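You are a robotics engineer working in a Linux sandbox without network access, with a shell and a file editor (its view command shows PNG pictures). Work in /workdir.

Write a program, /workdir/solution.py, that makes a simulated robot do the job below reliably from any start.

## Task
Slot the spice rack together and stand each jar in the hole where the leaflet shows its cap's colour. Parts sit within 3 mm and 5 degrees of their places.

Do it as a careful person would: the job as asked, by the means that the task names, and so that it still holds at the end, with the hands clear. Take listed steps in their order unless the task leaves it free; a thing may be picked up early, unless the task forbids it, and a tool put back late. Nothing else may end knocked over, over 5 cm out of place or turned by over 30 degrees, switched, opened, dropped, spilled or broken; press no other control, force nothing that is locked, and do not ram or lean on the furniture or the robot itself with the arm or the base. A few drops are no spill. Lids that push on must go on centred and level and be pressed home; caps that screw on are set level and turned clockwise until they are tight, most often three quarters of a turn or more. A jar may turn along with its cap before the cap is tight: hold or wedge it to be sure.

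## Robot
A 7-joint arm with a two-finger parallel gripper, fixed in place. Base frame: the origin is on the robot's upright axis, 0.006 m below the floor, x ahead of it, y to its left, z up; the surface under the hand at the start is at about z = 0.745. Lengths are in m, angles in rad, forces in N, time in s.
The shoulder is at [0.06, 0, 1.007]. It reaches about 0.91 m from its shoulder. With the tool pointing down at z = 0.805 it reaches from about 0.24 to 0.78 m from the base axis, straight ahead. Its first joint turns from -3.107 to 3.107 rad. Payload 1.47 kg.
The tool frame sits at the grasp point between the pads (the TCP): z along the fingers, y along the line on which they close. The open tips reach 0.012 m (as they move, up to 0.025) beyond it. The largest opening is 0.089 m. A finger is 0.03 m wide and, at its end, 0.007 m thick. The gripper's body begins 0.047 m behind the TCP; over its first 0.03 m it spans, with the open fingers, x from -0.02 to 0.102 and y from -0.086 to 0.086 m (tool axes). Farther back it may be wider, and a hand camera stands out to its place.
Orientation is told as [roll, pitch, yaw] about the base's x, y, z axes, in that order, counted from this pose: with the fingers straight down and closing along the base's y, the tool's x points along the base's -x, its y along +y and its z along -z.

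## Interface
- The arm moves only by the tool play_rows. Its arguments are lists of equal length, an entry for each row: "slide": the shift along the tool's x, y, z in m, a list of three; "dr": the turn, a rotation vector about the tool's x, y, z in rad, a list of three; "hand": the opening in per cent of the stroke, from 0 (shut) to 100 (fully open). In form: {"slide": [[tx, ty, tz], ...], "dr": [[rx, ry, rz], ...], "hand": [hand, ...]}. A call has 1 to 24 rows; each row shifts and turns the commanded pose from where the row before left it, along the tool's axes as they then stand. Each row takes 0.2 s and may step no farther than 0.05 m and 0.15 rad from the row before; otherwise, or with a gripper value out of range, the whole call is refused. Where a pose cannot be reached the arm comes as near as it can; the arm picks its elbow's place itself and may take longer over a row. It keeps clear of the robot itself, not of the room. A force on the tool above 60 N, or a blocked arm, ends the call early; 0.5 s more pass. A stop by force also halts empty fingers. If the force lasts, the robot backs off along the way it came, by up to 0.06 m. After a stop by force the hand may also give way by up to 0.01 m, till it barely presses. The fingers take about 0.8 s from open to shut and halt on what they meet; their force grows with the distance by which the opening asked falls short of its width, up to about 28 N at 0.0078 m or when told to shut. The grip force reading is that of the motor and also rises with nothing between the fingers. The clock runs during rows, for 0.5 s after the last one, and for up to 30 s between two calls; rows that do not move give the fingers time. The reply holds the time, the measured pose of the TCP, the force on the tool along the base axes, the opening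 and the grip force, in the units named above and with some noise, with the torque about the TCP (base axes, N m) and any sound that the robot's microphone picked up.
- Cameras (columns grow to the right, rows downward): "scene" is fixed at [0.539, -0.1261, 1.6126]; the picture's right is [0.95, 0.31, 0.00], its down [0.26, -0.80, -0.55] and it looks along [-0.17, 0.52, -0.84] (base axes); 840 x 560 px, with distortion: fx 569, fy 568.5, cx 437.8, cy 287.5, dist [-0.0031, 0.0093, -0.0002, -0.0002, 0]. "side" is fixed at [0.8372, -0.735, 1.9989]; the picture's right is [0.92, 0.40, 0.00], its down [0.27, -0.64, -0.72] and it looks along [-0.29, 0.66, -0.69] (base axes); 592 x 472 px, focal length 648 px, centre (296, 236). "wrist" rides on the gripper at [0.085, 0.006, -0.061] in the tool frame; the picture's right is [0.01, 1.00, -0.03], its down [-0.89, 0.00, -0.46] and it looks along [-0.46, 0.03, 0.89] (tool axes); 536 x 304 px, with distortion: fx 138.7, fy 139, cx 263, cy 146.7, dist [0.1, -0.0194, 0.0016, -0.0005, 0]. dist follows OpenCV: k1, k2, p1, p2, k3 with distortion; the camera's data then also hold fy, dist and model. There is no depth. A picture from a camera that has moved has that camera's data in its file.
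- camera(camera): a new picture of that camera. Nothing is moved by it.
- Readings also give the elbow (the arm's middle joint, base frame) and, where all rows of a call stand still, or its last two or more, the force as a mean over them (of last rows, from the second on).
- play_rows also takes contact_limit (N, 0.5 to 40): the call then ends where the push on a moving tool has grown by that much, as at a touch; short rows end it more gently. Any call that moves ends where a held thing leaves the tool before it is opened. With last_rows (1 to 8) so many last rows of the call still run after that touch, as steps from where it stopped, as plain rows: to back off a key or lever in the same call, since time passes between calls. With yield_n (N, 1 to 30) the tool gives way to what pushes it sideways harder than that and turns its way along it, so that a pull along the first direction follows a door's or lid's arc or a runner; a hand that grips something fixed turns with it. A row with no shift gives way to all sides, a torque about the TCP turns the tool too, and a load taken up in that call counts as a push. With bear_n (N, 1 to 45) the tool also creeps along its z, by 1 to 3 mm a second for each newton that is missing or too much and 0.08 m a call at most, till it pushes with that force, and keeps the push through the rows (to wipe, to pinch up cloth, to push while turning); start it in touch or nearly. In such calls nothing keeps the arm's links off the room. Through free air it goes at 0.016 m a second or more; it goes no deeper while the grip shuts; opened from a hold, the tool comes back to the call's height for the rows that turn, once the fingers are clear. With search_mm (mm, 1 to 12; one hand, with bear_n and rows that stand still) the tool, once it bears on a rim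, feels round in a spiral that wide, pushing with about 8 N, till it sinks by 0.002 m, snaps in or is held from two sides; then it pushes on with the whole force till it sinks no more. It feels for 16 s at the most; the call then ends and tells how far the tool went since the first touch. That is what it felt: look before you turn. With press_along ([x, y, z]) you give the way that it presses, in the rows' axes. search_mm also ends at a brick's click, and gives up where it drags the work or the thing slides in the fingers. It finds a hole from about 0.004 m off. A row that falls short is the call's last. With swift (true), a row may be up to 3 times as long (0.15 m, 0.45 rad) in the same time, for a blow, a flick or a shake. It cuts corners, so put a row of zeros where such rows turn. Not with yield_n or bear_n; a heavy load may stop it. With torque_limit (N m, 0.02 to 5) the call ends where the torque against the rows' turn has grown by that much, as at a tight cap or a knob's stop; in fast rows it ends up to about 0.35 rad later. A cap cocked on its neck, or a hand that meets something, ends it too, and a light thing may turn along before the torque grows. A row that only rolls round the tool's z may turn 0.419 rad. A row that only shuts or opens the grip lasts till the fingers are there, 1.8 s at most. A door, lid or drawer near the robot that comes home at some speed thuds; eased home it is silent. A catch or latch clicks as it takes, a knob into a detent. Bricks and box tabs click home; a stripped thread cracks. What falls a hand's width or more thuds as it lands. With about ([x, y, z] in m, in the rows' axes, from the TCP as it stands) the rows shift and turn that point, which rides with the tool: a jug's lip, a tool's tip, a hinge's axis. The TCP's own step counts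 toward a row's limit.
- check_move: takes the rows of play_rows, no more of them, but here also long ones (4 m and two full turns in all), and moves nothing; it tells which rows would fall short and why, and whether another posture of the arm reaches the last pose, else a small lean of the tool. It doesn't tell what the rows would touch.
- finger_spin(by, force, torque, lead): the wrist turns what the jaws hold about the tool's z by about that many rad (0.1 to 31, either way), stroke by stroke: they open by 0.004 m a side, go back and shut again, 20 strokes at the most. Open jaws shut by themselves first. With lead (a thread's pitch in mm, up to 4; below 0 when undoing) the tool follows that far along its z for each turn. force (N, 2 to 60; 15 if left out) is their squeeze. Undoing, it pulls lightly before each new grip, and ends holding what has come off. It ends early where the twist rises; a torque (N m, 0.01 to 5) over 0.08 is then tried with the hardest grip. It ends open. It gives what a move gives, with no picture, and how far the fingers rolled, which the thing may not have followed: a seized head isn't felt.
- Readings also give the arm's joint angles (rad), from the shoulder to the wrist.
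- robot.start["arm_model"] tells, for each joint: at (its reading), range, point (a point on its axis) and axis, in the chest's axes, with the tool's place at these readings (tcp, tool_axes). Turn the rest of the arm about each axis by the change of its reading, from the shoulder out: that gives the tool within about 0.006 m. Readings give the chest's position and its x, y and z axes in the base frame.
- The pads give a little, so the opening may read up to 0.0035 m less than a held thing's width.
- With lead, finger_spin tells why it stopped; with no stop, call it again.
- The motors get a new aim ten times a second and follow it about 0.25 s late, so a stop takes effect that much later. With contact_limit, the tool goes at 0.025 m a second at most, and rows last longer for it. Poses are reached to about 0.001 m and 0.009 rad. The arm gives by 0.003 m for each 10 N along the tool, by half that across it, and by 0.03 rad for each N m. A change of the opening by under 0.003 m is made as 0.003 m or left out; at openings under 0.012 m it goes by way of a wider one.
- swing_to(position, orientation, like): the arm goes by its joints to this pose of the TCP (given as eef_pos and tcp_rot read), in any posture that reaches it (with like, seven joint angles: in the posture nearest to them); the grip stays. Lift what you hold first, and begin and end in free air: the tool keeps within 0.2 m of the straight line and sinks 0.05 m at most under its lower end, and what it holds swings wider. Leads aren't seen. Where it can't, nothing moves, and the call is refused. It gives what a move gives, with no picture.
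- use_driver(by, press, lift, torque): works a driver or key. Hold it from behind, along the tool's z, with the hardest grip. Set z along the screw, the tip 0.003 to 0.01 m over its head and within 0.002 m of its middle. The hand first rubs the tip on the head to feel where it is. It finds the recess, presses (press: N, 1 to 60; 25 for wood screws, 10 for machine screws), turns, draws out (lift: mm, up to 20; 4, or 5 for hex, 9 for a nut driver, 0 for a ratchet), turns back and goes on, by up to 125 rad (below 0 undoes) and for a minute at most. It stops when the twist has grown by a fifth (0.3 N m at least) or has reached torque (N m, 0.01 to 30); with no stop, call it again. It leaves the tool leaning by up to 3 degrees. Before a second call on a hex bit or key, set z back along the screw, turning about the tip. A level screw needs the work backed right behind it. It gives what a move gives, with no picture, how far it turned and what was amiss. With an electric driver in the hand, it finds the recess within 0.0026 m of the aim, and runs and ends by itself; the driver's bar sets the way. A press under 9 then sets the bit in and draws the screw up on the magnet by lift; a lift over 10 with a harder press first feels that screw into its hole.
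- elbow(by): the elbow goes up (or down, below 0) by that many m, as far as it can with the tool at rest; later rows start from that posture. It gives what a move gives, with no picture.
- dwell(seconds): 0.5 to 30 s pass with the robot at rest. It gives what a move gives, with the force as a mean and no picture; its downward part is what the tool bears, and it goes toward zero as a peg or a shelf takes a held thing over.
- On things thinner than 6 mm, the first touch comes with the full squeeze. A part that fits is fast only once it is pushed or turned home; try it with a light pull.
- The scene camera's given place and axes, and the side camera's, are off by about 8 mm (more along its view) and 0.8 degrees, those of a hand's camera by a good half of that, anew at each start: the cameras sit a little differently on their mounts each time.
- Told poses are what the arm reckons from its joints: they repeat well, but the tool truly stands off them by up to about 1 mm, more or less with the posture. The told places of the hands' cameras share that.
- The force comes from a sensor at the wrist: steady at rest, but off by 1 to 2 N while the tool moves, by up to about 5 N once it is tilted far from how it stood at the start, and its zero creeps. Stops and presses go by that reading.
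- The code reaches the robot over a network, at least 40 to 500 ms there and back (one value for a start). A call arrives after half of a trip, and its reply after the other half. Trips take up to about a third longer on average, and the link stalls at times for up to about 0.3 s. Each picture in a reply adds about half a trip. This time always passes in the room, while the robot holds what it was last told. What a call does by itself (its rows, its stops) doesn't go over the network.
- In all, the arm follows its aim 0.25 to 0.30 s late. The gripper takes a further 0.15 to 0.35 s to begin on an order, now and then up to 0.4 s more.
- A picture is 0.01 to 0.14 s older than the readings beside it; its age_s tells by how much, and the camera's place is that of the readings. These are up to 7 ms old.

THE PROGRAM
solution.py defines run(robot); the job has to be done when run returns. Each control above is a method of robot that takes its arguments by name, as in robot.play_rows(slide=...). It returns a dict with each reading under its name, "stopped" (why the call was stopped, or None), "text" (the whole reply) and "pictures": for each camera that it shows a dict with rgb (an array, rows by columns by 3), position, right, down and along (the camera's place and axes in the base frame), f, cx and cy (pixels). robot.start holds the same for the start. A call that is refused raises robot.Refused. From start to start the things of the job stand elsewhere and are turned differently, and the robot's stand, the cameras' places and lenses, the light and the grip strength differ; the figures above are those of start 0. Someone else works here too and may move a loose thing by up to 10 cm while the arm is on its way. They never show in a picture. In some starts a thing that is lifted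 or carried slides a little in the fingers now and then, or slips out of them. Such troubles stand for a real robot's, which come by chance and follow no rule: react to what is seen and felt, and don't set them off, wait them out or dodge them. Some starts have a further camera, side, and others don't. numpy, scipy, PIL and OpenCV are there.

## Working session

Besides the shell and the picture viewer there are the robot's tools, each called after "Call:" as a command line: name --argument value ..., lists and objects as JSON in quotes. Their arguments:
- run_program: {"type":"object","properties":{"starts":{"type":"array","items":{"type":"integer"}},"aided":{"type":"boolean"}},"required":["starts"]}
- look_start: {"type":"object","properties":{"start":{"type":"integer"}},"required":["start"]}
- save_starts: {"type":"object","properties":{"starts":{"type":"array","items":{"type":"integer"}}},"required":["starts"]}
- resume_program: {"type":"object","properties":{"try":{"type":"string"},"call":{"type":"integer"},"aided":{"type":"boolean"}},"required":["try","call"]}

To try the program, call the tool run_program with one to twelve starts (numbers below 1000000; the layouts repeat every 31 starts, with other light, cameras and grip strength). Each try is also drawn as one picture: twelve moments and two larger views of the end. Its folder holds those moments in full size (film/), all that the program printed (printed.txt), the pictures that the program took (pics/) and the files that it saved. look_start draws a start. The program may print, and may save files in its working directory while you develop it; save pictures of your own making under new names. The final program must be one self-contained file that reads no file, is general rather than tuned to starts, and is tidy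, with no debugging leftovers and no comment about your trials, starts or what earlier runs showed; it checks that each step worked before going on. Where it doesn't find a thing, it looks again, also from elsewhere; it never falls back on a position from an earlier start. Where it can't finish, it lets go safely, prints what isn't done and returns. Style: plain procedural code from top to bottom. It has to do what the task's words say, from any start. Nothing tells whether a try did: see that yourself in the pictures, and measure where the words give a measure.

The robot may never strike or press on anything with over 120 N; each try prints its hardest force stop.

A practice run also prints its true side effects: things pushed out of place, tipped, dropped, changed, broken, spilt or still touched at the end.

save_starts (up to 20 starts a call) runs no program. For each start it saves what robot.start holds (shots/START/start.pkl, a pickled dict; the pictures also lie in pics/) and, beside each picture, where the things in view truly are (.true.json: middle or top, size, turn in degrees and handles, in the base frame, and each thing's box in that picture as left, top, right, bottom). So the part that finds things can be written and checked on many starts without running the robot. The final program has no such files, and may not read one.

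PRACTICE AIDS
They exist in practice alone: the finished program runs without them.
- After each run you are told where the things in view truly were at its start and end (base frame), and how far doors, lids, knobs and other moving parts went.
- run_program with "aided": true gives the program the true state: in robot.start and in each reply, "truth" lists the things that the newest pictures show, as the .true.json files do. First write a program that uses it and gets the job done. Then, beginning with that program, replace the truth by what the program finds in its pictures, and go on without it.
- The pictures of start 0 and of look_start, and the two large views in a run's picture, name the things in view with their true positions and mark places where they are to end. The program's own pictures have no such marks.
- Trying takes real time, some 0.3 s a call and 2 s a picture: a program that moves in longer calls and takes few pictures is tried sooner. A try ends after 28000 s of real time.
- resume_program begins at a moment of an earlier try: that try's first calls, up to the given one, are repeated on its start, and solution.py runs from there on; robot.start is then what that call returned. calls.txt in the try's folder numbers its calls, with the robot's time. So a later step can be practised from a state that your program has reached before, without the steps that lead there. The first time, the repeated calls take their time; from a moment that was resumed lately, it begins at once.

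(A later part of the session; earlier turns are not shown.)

View /workdir/v/q.png

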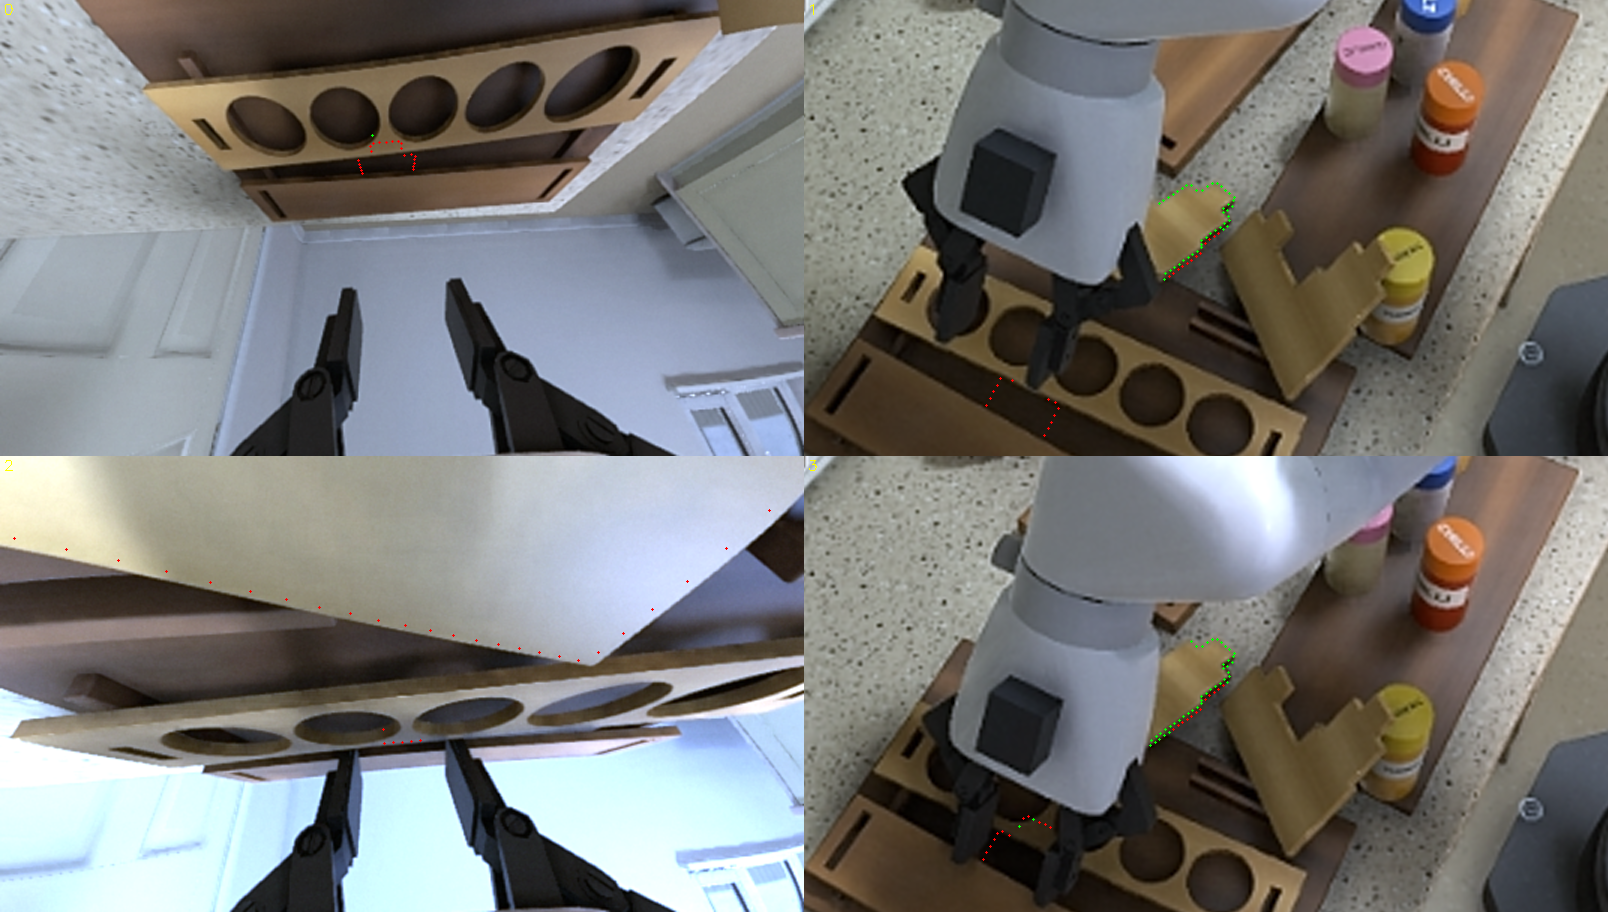

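```bash
cd /workdir && cat src/a_shapes.py src/b_vision.py
```

```text
import contextlib
import itertools

import cv2
import numpy as np
from scipy import ndimage
from scipy.optimize import linear_sum_assignment
from scipy.spatial.transform import Rotation

MM = 0.001
DEG = np.pi / 180
UP = np.array([0.0, 0.0, 1.0])


# ---------------------------------------------------------------- frames

def turn(vector):
    """Rotation matrix of a rotation vector."""
    return cv2.Rodrigues(np.asarray(vector, float))[0]


def rotvec(matrix):
    return Rotation.from_matrix(matrix[:3, :3]).as_rotvec()


def frame(place=(0, 0, 0), axes=np.eye(3)):
    pose = np.eye(4)
    pose[:3, :3] = axes
    pose[:3, 3] = place
    return pose


def inverse(pose):
    return frame(-pose[:3, :3].T @ pose[:3, 3], pose[:3, :3].T)


def outward(pose, points):
    """Points given in a frame, told in its parent frame."""
    return np.asarray(points) @ pose[:3, :3].T + pose[:3, 3]


def inward(pose, points):
    """Points given in the parent frame, told in the frame."""
    return (np.asarray(points) - pose[:3, 3]) @ pose[:3, :3]


def shifted(pose, by):
    return frame(pose[:3, 3] + by, pose[:3, :3])


def turned(pose, vector, about):
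    """The pose after a turn about a point; both are given in its parent frame."""
    rotation = turn(vector)
    return frame(about + rotation @ (pose[:3, 3] - about), rotation @ pose[:3, :3])


def unit(vectors):
    return vectors / (np.linalg.norm(vectors, axis=-1, keepdims=True) + 1e-12)


def cross(a, b):
    return np.array([a[1] * b[2] - a[2] * b[1], a[2] * b[0] - a[0] * b[2], a[0] * b[1] - a[1] * b[0]])


def wrap(angle):
    return (angle + np.pi) % (2 * np.pi) - np.pi


def bearing(vector):
    return np.arctan2(vector[1], vector[0])


def apart(pose, other):
    return np.linalg.norm(pose[:3, 3] - other[:3, 3])


# ---------------------------------------------------------------- shapes
# Every thing is a flat outline (its x and y) with a thickness (its z). Measures are
# nominal millimetres; the true size of the kit is measured as one common scale.

FLAT = np.eye(3)
ON_EDGE = turn([np.pi / 2, 0, 0])
FACE_DOWN = turn([np.pi, 0, 0])
HALF_TURN = frame(axes=turn(np.pi * UP))

BOARD = 6.0
FOOT_HEIGHT = 18.0
SLOT_DEPTH = 11.7
SIDE_X = 121.85
RISER_Y = 16.5
RISER_HEIGHT = 61.4
ROW_Y = 35.7
HOLE_PITCH = 45.0
FRONT_SHOULDER = 39.8
SHELF_SHOULDER = 61.5
BACK_SHOULDER = 91.8
SIDE_HEIGHT = 106.8
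TAB = 15.0
JAR_RADIUS = 18.7
JAR_HEIGHT = 85.2
CAP_RADIUS = 18.2
CAP_HEIGHT = 18.3
TRAY = 8.0
BATTEN = 8.0
HOLES = [(i * HOLE_PITCH, y) for y in (ROW_Y, -ROW_Y) for i in range(-2, 3)]

# The leaflet leans back on a stand. Its plan shows the rack from above, with a dot for each cap.
LEANING = turn([60 * DEG, 0, 0])
PLAN_HEIGHT = 45.0
PLAN_SCALE = 0.49
PLAN_TO_MIDDLE = np.array([-100.0, 105.0, 0.0])
DOTS = np.array(HOLES) * PLAN_SCALE


def oblong(x, y, length, width):
    return np.array([[-1, -1], [1, -1], [1, 1], [-1, 1]]) * [length / 2, width / 2] + [x, y]


def circle(x, y, radius):
    angles = np.arange(32) * np.pi / 16
    return np.c_[x + radius * np.cos(angles), y + radius * np.sin(angles)]


def side_outline():
    marks = [60, ROW_Y + 20, ROW_Y + 10, ROW_Y - 10, ROW_Y - 20, 9, 10 - ROW_Y, -10 - ROW_Y, -60]
    heights = [SHELF_SHOULDER, BACK_SHOULDER, SIDE_HEIGHT, BACK_SHOULDER, SHELF_SHOULDER,
               FRONT_SHOULDER, FRONT_SHOULDER + TAB, FRONT_SHOULDER]
    corners = [(-60, 0), (60, 0)] + [(x, height) for i, height in enumerate(heights) for x in marks[i:i + 2]]
    return np.array(corners, float) - [0, SIDE_HEIGHT / 2]


def make_shape(outline, holes, thickness):
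    """Points along the rims with their outward normals, and a map of the distance to the outline."""
    rim, normals = [], []
    for loop in [outline] + [hole[::-1] for hole in holes]:
        for a, b in zip(loop, np.roll(loop, -1, 0)):
            count = max(1, int(np.linalg.norm(b - a) / 4))
            rim += [a + (b - a) * (i + 0.5) / count for i in range(count)]
            normals += [unit(np.array([b[1] - a[1], a[0] - b[0]]))] * count
    half = np.r_[np.abs(outline).max(0), thickness / 2]
    corner = half[:2] + 30
    solid = np.zeros((int(corner[1] * 8), int(corner[0] * 8)), np.uint8)
    for loop, value in [(outline, 1)] + [(hole, 0) for hole in holes]:
        cv2.fillPoly(solid, [np.round((loop + corner) * 4).astype(np.int32)], value)
    field = (ndimage.distance_transform_edt(1 - solid) - ndimage.distance_transform_edt(solid)) / 4
    inner = np.argwhere(field[::24, ::24] < -2)[:, ::-1] * 6.0 - corner
    return dict(rim=np.array(rim), normals=np.array(normals), half=half, corner=corner,
                field=field.astype(np.float32), inner=inner)


SHAPES = {
    "foot": make_shape(oblong(0, 0, 270, 140), [oblong(-SIDE_X, 0, 7, 121), oblong(SIDE_X, 0, 7, 121),
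                                                oblong(0, RISER_Y, 221, 7)], FOOT_HEIGHT),
    "side": make_shape(side_outline(), [], BOARD),
    "riser": make_shape(oblong(0, 0, 220, RISER_HEIGHT), [], BOARD),
    "shelf": make_shape(oblong(0, 0, 270, 54), [oblong(-SIDE_X, 0, 7, 41), oblong(SIDE_X, 0, 7, 41)], BOARD),
    "holder": make_shape(oblong(0, 0, 270, 54), [oblong(-SIDE_X, 0, 7, 21), oblong(SIDE_X, 0, 7, 21)]
                         + [circle(i * HOLE_PITCH, 0, 20) for i in range(-2, 3)], BOARD),
    "jar": make_shape(circle(0, 0, JAR_RADIUS), [], JAR_HEIGHT),
    "plan": make_shape(oblong(0, 0, 270, 140) * PLAN_SCALE, [circle(*dot, 18 * PLAN_SCALE) for dot in DOTS], 0.1),
    "leaflet": make_shape(oblong(0, 0, 460, 330), [], 4),
}


def shape_distance(shape, points):
    """Signed distance of points from a shape, both in the shape's own millimetres."""
    cells = (points[..., :2] + shape["corner"]) * 4
    near = np.clip(cells, 0, np.array(shape["field"].shape[::-1]) - 1)
    index = (near + 0.5).astype(int)
    across = shape["field"][index[..., 1], index[..., 0]] + np.linalg.norm(cells - near, axis=-1) / 4
    along = np.abs(points[..., 2]) - shape["half"][2]
    return np.hypot(np.maximum(across, 0), np.maximum(along, 0)) + np.minimum(np.maximum(across, along), 0)


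def distance_to(w, thing, points):
    """Signed distance in metres of points in the base frame from a thing."""
    return shape_distance(SHAPES[thing["kind"]], inward(thing["pose"], points) / w["mm"]) * w["mm"]


def surface_points(w, kind):
    """Points all over a thing's skin, in metres in its own frame."""
    shape = SHAPES[kind]
    half = shape["half"][2]
    layers = [(shape["rim"], z) for z in np.linspace(-half, half, 2 + int(half / 6))]
    layers += [(shape["inner"][::3], z) for z in (-half, half)]
    return np.vstack([np.c_[points, np.full(len(points), z)] for points, z in layers]) * w["mm"]


# ---------------------------------------------------------------- the robot's body

SHOULDER = np.array([0.06, 0.0, 1.007])
UPPER_ARM = 0.2977
FOREARM = 0.3512
FOREARM_CRANK = 12.75 * DEG
WRIST_OFFSET = 0.076
HAND_LENGTH = 0.247
FULL_STRETCH = UPPER_ARM + FOREARM - 0.006
WIDEST = 0.089
CAMERA_IN_TOOL = np.array([0.089, 0.0, -0.063])


def tool_pose(reading):
    axes = Rotation.from_euler("xyz", reading["tcp_rot"]).as_matrix() @ np.diag([-1.0, 1.0, -1.0])
    return frame(reading["eef_pos"], axes)


def tip_reach(opening):
    """How far the fingertips stand beyond the TCP at an opening."""
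    return np.sqrt(0.055 ** 2 - (opening / 2 - 0.009) ** 2) - 0.030


def hand_boxes(opening):
    """The gripper with its linkage and camera as boxes: (pose in the tool frame, half sizes)."""
    pivot = np.array([35.0, -91.0])
    joint = np.array([opening / MM / 2 + 26, tip_reach(opening) / MM - 61])
    along = unit(joint - pivot)
    elbow = pivot + 48 * along + 18 * np.array([along[1], -along[0]])
    links = [(joint + [-22.5, 61], joint + [-22.5, 21], 15.5, 3.5),
             (joint + [-16, 53], joint + [-16, 19], 8, 3),
             (joint + [-17, 17], joint + [14, -14], 8, 6),
             (joint + [-15, 15] + 5 * along, [20, -76], 14, 6),
             (elbow, pivot, 6.5, 6.5)]
    boxes = [([0, 0, -65], [0, 0, 0], [22, 48, 18]),
             ([0, 0, -120], [0, 0, 0], [35, 49, 37]),
             ([-46, 0, -100], [0, 0, 0], [12, 17, 21]),
             ([96, 0, -73], [0, -0.53, 0], [15, 17, 16]),
             ([60, 0, -105], [0, 1.0, 0], [6, 9, 34])]
    for a, b, width, thickness in links:
        for way in (-1, 1):
            start, end = np.r_[0, way * a[0], a[1]], np.r_[0, way * b[0], b[1]]
            lean = np.arctan2(start[1] - end[1], end[2] - start[2])
            boxes.append(((start + end) / 2, [lean, 0, 0], [width, thickness, np.linalg.norm(end - start) / 2]))
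    return [(frame(np.array(middle) * MM, turn(lean)), np.array(half) * MM) for middle, lean, half in boxes]


def hand_points(opening, spacing=0.007):
    """Points all over the gripper's skin, in the tool frame."""
    clouds = []
    for pose, half in hand_boxes(opening):
        step = spacing * (2 if pose[2, 3] < -0.09 else 1)
        lines = [np.linspace(-1, 1, 2 + int(2 * h / step)) for h in half]
        grid = np.stack(np.meshgrid(*lines), -1).reshape(-1, 3)
        clouds.append(outward(pose, grid[np.abs(grid).max(1) == 1] * half))
    return np.vstack(clouds)


def forearm(tool, elbow, wrist):
    """From a guess of the wrist's place: a better one, the forearm's own axis, and the elbow's axis."""
    hinge = unit(cross(wrist - elbow, SHOULDER - elbow))
    along = turn(FOREARM_CRANK * hinge) @ unit(wrist - elbow)
    return outward(tool, -HAND_LENGTH * UP - WRIST_OFFSET * unit(along @ tool[:3, :3] * [1, 1, 0])), along, hinge


def posture(tool):
    """How the arm stands for a tool pose with its elbow raised.

    Gives the elbow's place, the distance from shoulder to wrist, how far the wrist is bent
    down from the forearm's axis (as a sine), and the angle of the last joint.
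    """
    wrist = outward(tool, -HAND_LENGTH * UP)
    for _ in range(4):
        stretch, way = np.linalg.norm(wrist - SHOULDER), unit(wrist - SHOULDER)
        ahead = np.clip((stretch ** 2 + UPPER_ARM ** 2 - FOREARM ** 2) / (2 * stretch * UPPER_ARM), -0.999, 0.999)
        elbow = SHOULDER + UPPER_ARM * (ahead * way + np.sqrt(1 - ahead ** 2) * unit(UP - way[2] * way))
        wrist, along, hinge = forearm(tool, elbow, wrist)
    return elbow, stretch, cross(hinge, along) @ tool[:3, 2], bearing(along @ tool[:3, :3])


def arm_balls(tool, elbow):
    """Centres and radii of balls that cover the arm from its base to its flange."""
    top, flange = outward(tool, [-HAND_LENGTH * UP, -0.18 * UP])
    wrist, along, _ = forearm(tool, elbow, top)
    chain = [SHOULDER - 0.25 * UP, SHOULDER, elbow, wrist, top, flange]
    centres = np.vstack([np.linspace(a, b, 2 + int(np.linalg.norm(b - a) / 0.04)) for a, b in zip(chain, chain[1:])])
    radii = np.minimum(0.045 + 0.14 * np.linalg.norm(centres - flange, axis=1), 0.1)
    aside = unit(cross(tool[:3, 2], along))
    bulge = [wrist - back * along + out * aside for back, out in [(0, 0.06), (0.05, 0.06), (0.1, 0.05)]]
    return np.vstack([centres, bulge]), np.r_[radii, [0.05] * len(bulge)]


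# ---------------------------------------------------------------- pictures

def make_shot(w, name, picture):
    """A picture, balanced on the table's colour, with its camera's data and the robot's state."""
    left, _, right = np.linalg.svd(np.c_[picture["right"], picture["down"], picture["along"]])
    tool = tool_pose(w["now"])
    shot = dict(name=name, told=frame(picture["position"], left @ right), drift=np.eye(4),
                focal=np.array([picture["f"], picture.get("fy", picture["f"])]),
                centre=np.array([picture["cx"], picture["cy"]]),
                dist=np.array(picture.get("dist", np.zeros(5)), float),
                image=np.asarray(picture["rgb"], np.float32) + 1,
                hand=[(tool @ pose, half) for pose, half in hand_boxes(w["now"]["gripper_width"])],
                arm=arm_balls(tool, np.array(w["now"]["elbow"])), load=None)
    if name == "wrist":
        del shot["hand"][3:5]
    if w["held"] is not None:
        shot["load"] = dict(kind=w["held"]["kind"], pose=tool @ w["grip"])
    spread = np.linspace(-0.3, 0.3, 41)
    colours = colours_at(w, shot, w["middle"] + np.array([[x, y, 0] for x in spread for y in spread]))
    if len(colours) < 100:
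        colours = shot["image"][::8, ::8].reshape(-1, 3)
    pale = colours[colours.min(1) >= np.percentile(colours.min(1), 65)]
    shot["image"] /= np.median(pale, axis=0)
    return shot


def camera_pose(w, shot):
    return shot["told"] @ w["mount"][shot["name"]] @ shot["drift"]


def project(w, shot, points):
    """Pixels of points in the base frame; points that the lens cannot show land far outside."""
    local = inward(camera_pose(w, shot), points)
    depth = np.maximum(local[..., 2], 1e-4)
    x, y = local[..., 0] / depth, local[..., 1] / depth
    k1, k2, p1, p2, k3 = shot["dist"]
    r2 = x * x + y * y
    gain = 1 + r2 * (k1 + r2 * (k2 + r2 * k3))
    pixels = np.stack([x * gain + 2 * p1 * x * y + p2 * (r2 + 2 * x * x),
                       y * gain + 2 * p2 * x * y + p1 * (r2 + 2 * y * y)], -1) * shot["focal"] + shot["centre"]
    pixels[(depth < 0.01) | (r2 > 6) | (1 + r2 * (3 * k1 + r2 * (5 * k2 + r2 * 7 * k3)) < 0.4)] = -1000
    return pixels


def sight_lines(w, shot, pixels):
    """Unit directions in the base frame along which the pixels look."""
    flat = ((np.asarray(pixels, float) - shot["centre"]) / shot["focal"])[:, None]
    flat = cv2.undistortPointsIter(flat, np.eye(3), shot["dist"], None, None, (3, 30, 1e-9))[:, 0]
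    return unit(np.c_[flat, np.ones(len(flat))] @ camera_pose(w, shot)[:3, :3].T)


def in_picture(shot, pixels, margin=3):
    return np.all((pixels > margin) & (pixels < np.array(shot["image"].shape[1::-1]) - 1 - margin), -1)


def sample(image, pixels):
    """The image's values at a grid of pixels."""
    return cv2.remap(image, pixels.astype(np.float32), None, cv2.INTER_LINEAR, borderMode=cv2.BORDER_REPLICATE)


def colours_at(w, shot, points):
    """Colours of those of the points that lie in the picture."""
    pixels = project(w, shot, points)
    cells = np.round(pixels[in_picture(shot, pixels)]).astype(int)
    return shot["image"][cells[:, 1], cells[:, 0]]


def box_crossing(starts, eye, half):
    """Between which shares of their way to the eye lines from the starts are inside a box."""
    way = eye - starts
    way[np.abs(way) < 1e-9] = 1e-9
    a, b = (-half - starts) / way, (half - starts) / way
    return np.maximum(np.minimum(a, b).max(-1), 0), np.minimum(np.maximum(a, b).min(-1), 1)


def behind_thing(w, thing, points, eye, margin):
    """Which points a thing, grown by a margin in millimetres, hides from the eye."""
    shape = SHAPES[thing["kind"]]
    starts, eye = inward(thing["pose"], points) / w["mm"], inward(thing["pose"], eye) / w["mm"]
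    enter, leave = box_crossing(starts, eye, shape["half"] + margin)
    hidden = enter < leave
    if hidden.any():
        shares = np.linspace(enter[hidden], leave[hidden], 10)[1:-1, :, None]
        path = starts[hidden] + shares * (eye - starts[hidden])
        hidden[hidden.copy()] = (shape_distance(shape, path) < margin).any(0)
    return hidden


def behind_robot(w, shot, points):
    """Which points the hand or the arm hides in a picture."""
    eye = camera_pose(w, shot)[:3, 3]
    hidden = np.zeros(len(points), bool)
    for pose, half in shot["hand"]:
        enter, leave = box_crossing(inward(pose, points), inward(pose, eye), half + 0.002)
        hidden |= enter < leave
    if shot["name"] != "wrist":
        centres, radii = shot["arm"]
        passing = np.sum((centres - eye) ** 2, 1) - (unit(points - eye) @ (centres - eye).T) ** 2
        hidden |= (passing < radii ** 2).any(1)
    return hidden


def in_sight(w, shot, thing, points):
    """Which of a thing's surface points a picture shows."""
    eye = camera_pose(w, shot)[:3, 3]
    seen = in_picture(shot, project(w, shot, points))
    points = points[seen]
    if len(points):
        hidden = behind_robot(w, shot, points) | behind_thing(w, thing, points, eye, -0.5)
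        others = [t for t in w["things"] if t is not thing and t is not w["held"] and t["pose"] is not None]
        if shot["load"] is not None and thing is not w["held"]:
            others.append(shot["load"])
        for other in others:
            hidden |= behind_thing(w, other, points, eye, 1.0)
        seen[seen.copy()] = ~hidden
    return seen


# ---------------------------------------------------------------- fitting shapes to edges

TO_EDGE_CHANNELS = np.array([[0.27, 0.27, 0.27], [0.9, 0.0, -0.9], [-0.7, 1.4, -0.7]], np.float32)
WOOD_TINT = {"foot": [1, 0, -1], "shelf": [1, 0, -1], "side": [0.3, 0.7, -1], "riser": [0.3, 0.7, -1],
             "holder": [0.3, 0.7, -1], "jar": [0, 0, 0], "plan": [0, 0, 0]}


def board_edges(shape, eye, pixel):
    """A board's edges as an eye sees them: points, tangents, outward ways, and whether the wood ends there."""
    rim, half = shape["rim"], shape["half"][2]
    normals = np.c_[shape["normals"], np.zeros(len(rim))]
    tangents = np.cross(UP, normals)
    facing = np.copysign(1, eye[2])
    near, far = np.c_[rim, np.full(len(rim), facing * half)], np.c_[rim, np.full(len(rim), -facing * half)]
    sight = eye - near
    wall_shown = np.sum(normals * sight, 1) > 0
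    wall_pixels = 2 * half * np.abs(unit(np.cross(sight, tangents))[:, 2]) / np.linalg.norm(sight, axis=1) / pixel
    far_hidden = shape_distance(shape, (far + (eye - far) * 2 * half / (abs(eye[2]) + half)) * [1, 1, 0]) < 0
    face_shown = abs(eye[2]) > half
    plain = ~wall_shown & face_shown
    thin = wall_shown & (wall_pixels < 1.3) & ~far_hidden
    broad = wall_shown & ~thin
    sideways = np.tile(facing * UP, (len(rim), 1))
    groups = [(near, normals, plain, 1), ((near + far) / 2, normals, thin, 1),
              (far, -sideways, broad, 1), (near, sideways, broad, 0 if face_shown else 1)]
    return [np.concatenate(column) for column in zip(*[
        (points[use], tangents[use], ways[use], np.full(use.sum(), ends)) for points, ways, use, ends in groups])]


def jar_edges(eye):
    """A jar's edges as an eye sees them, in the same form as a board's."""
    angles = bearing(eye) + np.arange(24) * np.pi / 12
    radial = np.c_[np.cos(angles), np.sin(angles), np.zeros(24)]
    front = radial @ eye > JAR_RADIUS + 0.3 * np.linalg.norm(eye)
    back = radial @ eye < JAR_RADIUS
    top = JAR_HEIGHT / 2
    rings = [(top, CAP_RADIUS, ~back | (eye[2] > top)), (top - CAP_HEIGHT, CAP_RADIUS, front),
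             (-top, JAR_RADIUS, back if eye[2] < -top else front)]
    parts = [(radial[use] * radius + z * UP, np.cross(UP, radial[use]), radial[use]) for z, radius, use in rings]
    if front.any():
        heights = np.linspace(-top + 6, top - 4, 15)
        radii = np.where(heights > top - CAP_HEIGHT, CAP_RADIUS, JAR_RADIUS)
        for way in (-1, 1):
            angle = bearing(eye) + way * np.arccos(JAR_RADIUS / np.hypot(eye[0], eye[1]))
            flank = np.tile([np.cos(angle), np.sin(angle), 0], (15, 1))
            parts.append((flank * radii[:, None] + heights[:, None] * UP, np.tile(UP, (15, 1)), flank))
    points, tangents, ways = [np.vstack(column) for column in zip(*parts)]
    return points, tangents, ways, np.zeros(len(points))


def visible_edges(w, shot, thing):
    """The edges of a thing that a picture should show, in the thing's own millimetres."""
    eye = inward(thing["pose"], camera_pose(w, shot)[:3, 3]) / w["mm"]
    if thing["kind"] == "jar":
        edges = jar_edges(eye)
    else:
        edges = board_edges(SHAPES[thing["kind"]], eye, 1 / shot["focal"][0])
    points = outward(thing["pose"], edges[0] * w["mm"])
    seen = in_sight(w, shot, thing, points) & (np.abs(np.sum(unit(eye - edges[0]) * edges[1], 1)) < 0.97)
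    if thing["kind"] in ("side", "riser") and abs(thing["pose"][2, 2]) < 0.5:
        seen &= points[:, 2] > w["table"] + (FOOT_HEIGHT + 3) * w["mm"]  # rails and shade hide the lower edge
    return [column[seen] for column in edges]


def measure_edges(w, shot, thing, edges, reach):
    """Look across each expected edge for the real one.

    Gives the points, how many pixels each moves per metre, the misses in pixels and the edges' strengths.
    """
    points = outward(thing["pose"], edges[0] * w["mm"])
    axes = thing["pose"][:3, :3]
    pixels = project(w, shot, points + np.vstack([np.zeros(3), np.eye(3) * 1e-5])[:, None])
    slopes = (pixels[1:] - pixels[0]) / 1e-5
    along = unit(np.einsum("knj,nk->nj", slopes, edges[1] @ axes.T))
    across = along[:, ::-1] * [1, -1]
    rates = np.einsum("knj,nj->nk", slopes, across)
    outwards = np.sign(np.sum(rates * (edges[2] @ axes.T), 1)) * edges[3]
    spans = np.clip(reach * np.linalg.norm(rates, axis=1), 1.5, 14)[:, None]
    steps = np.arange(-np.ceil(spans.max()) - 3, np.ceil(spans.max()) + 3.1, 0.5)
    line = pixels[0][:, None] + steps[:, None] * across[:, None]
    profile = sum(sample(shot["image"], line + side * along[:, None]) for side in (-1.2, 0, 1.2)) / 3
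    change = 2 * ndimage.gaussian_filter1d(profile, 1.3, axis=1, order=1)
    strength = np.linalg.norm(change @ TO_EDGE_CHANNELS.T, axis=2)
    peak = (strength >= np.roll(strength, 1, 1)) & (strength > np.roll(strength, -1, 1)) & (np.abs(steps) <= spans)
    wrong_way = (change @ WOOD_TINT[thing["kind"]]) * outwards[:, None] > 0
    merit = peak * strength * np.where(wrong_way, 0.15, 1)
    best = np.clip(np.argmax(np.sqrt(merit) * np.exp(-0.5 * (steps / spans) ** 2), 1), 1, len(steps) - 2)
    rows = np.arange(len(best))
    a, b, c = strength[rows, best - 1], strength[rows, best], strength[rows, best + 1]
    misses = steps[best] + np.clip(0.25 * (c - a) / np.maximum(2 * b - a - c, 1e-9), -0.5, 0.5)
    return points, rates, misses, np.clip(merit[rows, best] / 0.04 - 0.25, 0, 1)


def leeway(shift, swing, axes=np.eye(3)):
    """Stiffness of a pose against shifts (mm) along and swings (degrees) about given axes."""
    both = np.kron(np.eye(2), axes)
    return both @ np.diag(np.r_[np.array(shift) * MM, np.array(swing) * DEG] ** -2.0) @ both.T


RESTING = leeway([10, 10, 2], [0.02, 0.02, 8])
LEVEL = leeway([10, 10, 0.1], [0.02, 0.02, 8])
TUMBLED = leeway([10, 10, 10], [8, 8, 8])
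MOUNT_LEEWAY = {"scene": leeway([8, 8, 14], [0.8] * 3), "wrist": leeway([4, 4, 8], [0.5] * 3)}
DRIFT_LEEWAY = {"scene": leeway([0.4] * 3, [0.01] * 3), "wrist": leeway([0.25] * 3, [0.04] * 3)}
EDGE_NOISE = 0.7
CAMERAS = ("wrist", "scene")


def fit(w, shots, groups, reaches=(5, 3, 1.5, 1), cameras=(), scale=False):
    """Move rigid groups of things, given as (things, leeway), until their edges meet those in the pictures.

    The named cameras' mounts and the kit's scale are fitted along if asked. Each thing is given its
    "support" (the share of its expected edges that were found) and "shown" (how many were expected).
    """
    stiffness = [stiff for _, stiff in groups] + [DRIFT_LEEWAY[shot["name"]] for shot in shots]
    stiffness += [MOUNT_LEEWAY[name] for name in cameras]
    size = 6 * len(stiffness) + 1
    prior = np.zeros((size, size))
    for i, stiff in enumerate(stiffness):
        prior[6 * i:6 * i + 6, 6 * i:6 * i + 6] = stiff
    prior[-1, -1] = 1e3 if scale else 1e14
    begun = [np.eye(4)] * len(groups) + [shot["drift"] for shot in shots] + [w["mount"][name] for name in cameras]
    total = np.r_[np.ravel([(pose[:3, 3], rotvec(pose)) for pose in begun]), 0]
    for reach in reaches:
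        blocks = edge_equations(w, shots, groups, cameras, reach * MM)
        step = np.zeros(size)
        for width in (1.0, 0.6, 0.4, 0.3):
            matrix, pull = prior.copy(), -prior @ total
            for _, columns, slopes, misses, strengths, spans in blocks:
                weights = strengths / (1 + ((misses - slopes @ step[columns]) / (width * spans)) ** 2) ** 2
                weighted = slopes.T * weights / EDGE_NOISE ** 2
                matrix[np.ix_(columns, columns)] += weighted @ slopes
                pull[columns] += weighted @ misses
            step = np.linalg.solve(matrix, pull)
        total += step
        moves = list(step[:-1].reshape(-1, 6))
        for things, _ in groups:
            move, pivot = moves.pop(0), things[0]["pose"][:3, 3]
            for thing in things:
                thing["pose"] = shifted(turned(thing["pose"], move[3:], pivot), move[:3])
        for holder, key in [(shot, "drift") for shot in shots] + [(w["mount"], name) for name in cameras]:
            move = moves.pop(0)
            holder[key] = holder[key] @ frame(move[:3], turn(move[3:]))
        w["mm"] *= 1 + step[-1] * scale
    for thing in [thing for things, _ in groups for thing in things]:
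        found = [strengths * (np.abs(misses - slopes @ step[columns]) < 0.45 * spans)
                 for owner, columns, slopes, misses, strengths, spans in blocks if owner is thing]
        thing["shown"] = sum(len(part) for part in found)
        thing["support"] = sum(part.sum() for part in found) / (thing["shown"] + 4)
    for shot in shots:
        shot["drift"] = np.eye(4)


def edge_equations(w, shots, groups, cameras, reach):
    """For each thing in each picture: how its edges' misses depend on the unknowns of a fit."""
    blocks = []
    scale_column = 6 * (len(groups) + len(shots) + len(cameras))
    for s, shot in enumerate(shots):
        camera = camera_pose(w, shot)
        camera_slots = [len(groups) + s]
        if shot["name"] in cameras:
            camera_slots.append(len(groups) + len(shots) + cameras.index(shot["name"]))
        for g, (things, _) in enumerate(groups):
            columns = np.r_[np.ravel([6 * slot + np.arange(6) for slot in [g] + camera_slots]), scale_column]
            for thing in things:
                edges = visible_edges(w, shot, thing)
                if len(edges[0]) < 3:
                    continue
                points, rates, misses, strengths = measure_edges(w, shot, thing, edges, reach)
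                by_thing = np.c_[rates, np.cross(points - things[0]["pose"][:3, 3], rates)]
                by_camera = -np.c_[rates @ camera[:3, :3], np.cross(points - camera[:3, 3], rates) @ camera[:3, :3]]
                by_scale = np.sum(rates * (points - thing["pose"][:3, 3]), 1)
                slopes = np.column_stack([by_thing] + [by_camera] * len(camera_slots) + [by_scale])
                spans = np.clip(reach * np.linalg.norm(rates, axis=1), 2.2, 14)
                blocks.append((thing, columns, slopes, misses, strengths, spans))
    return blocks
```

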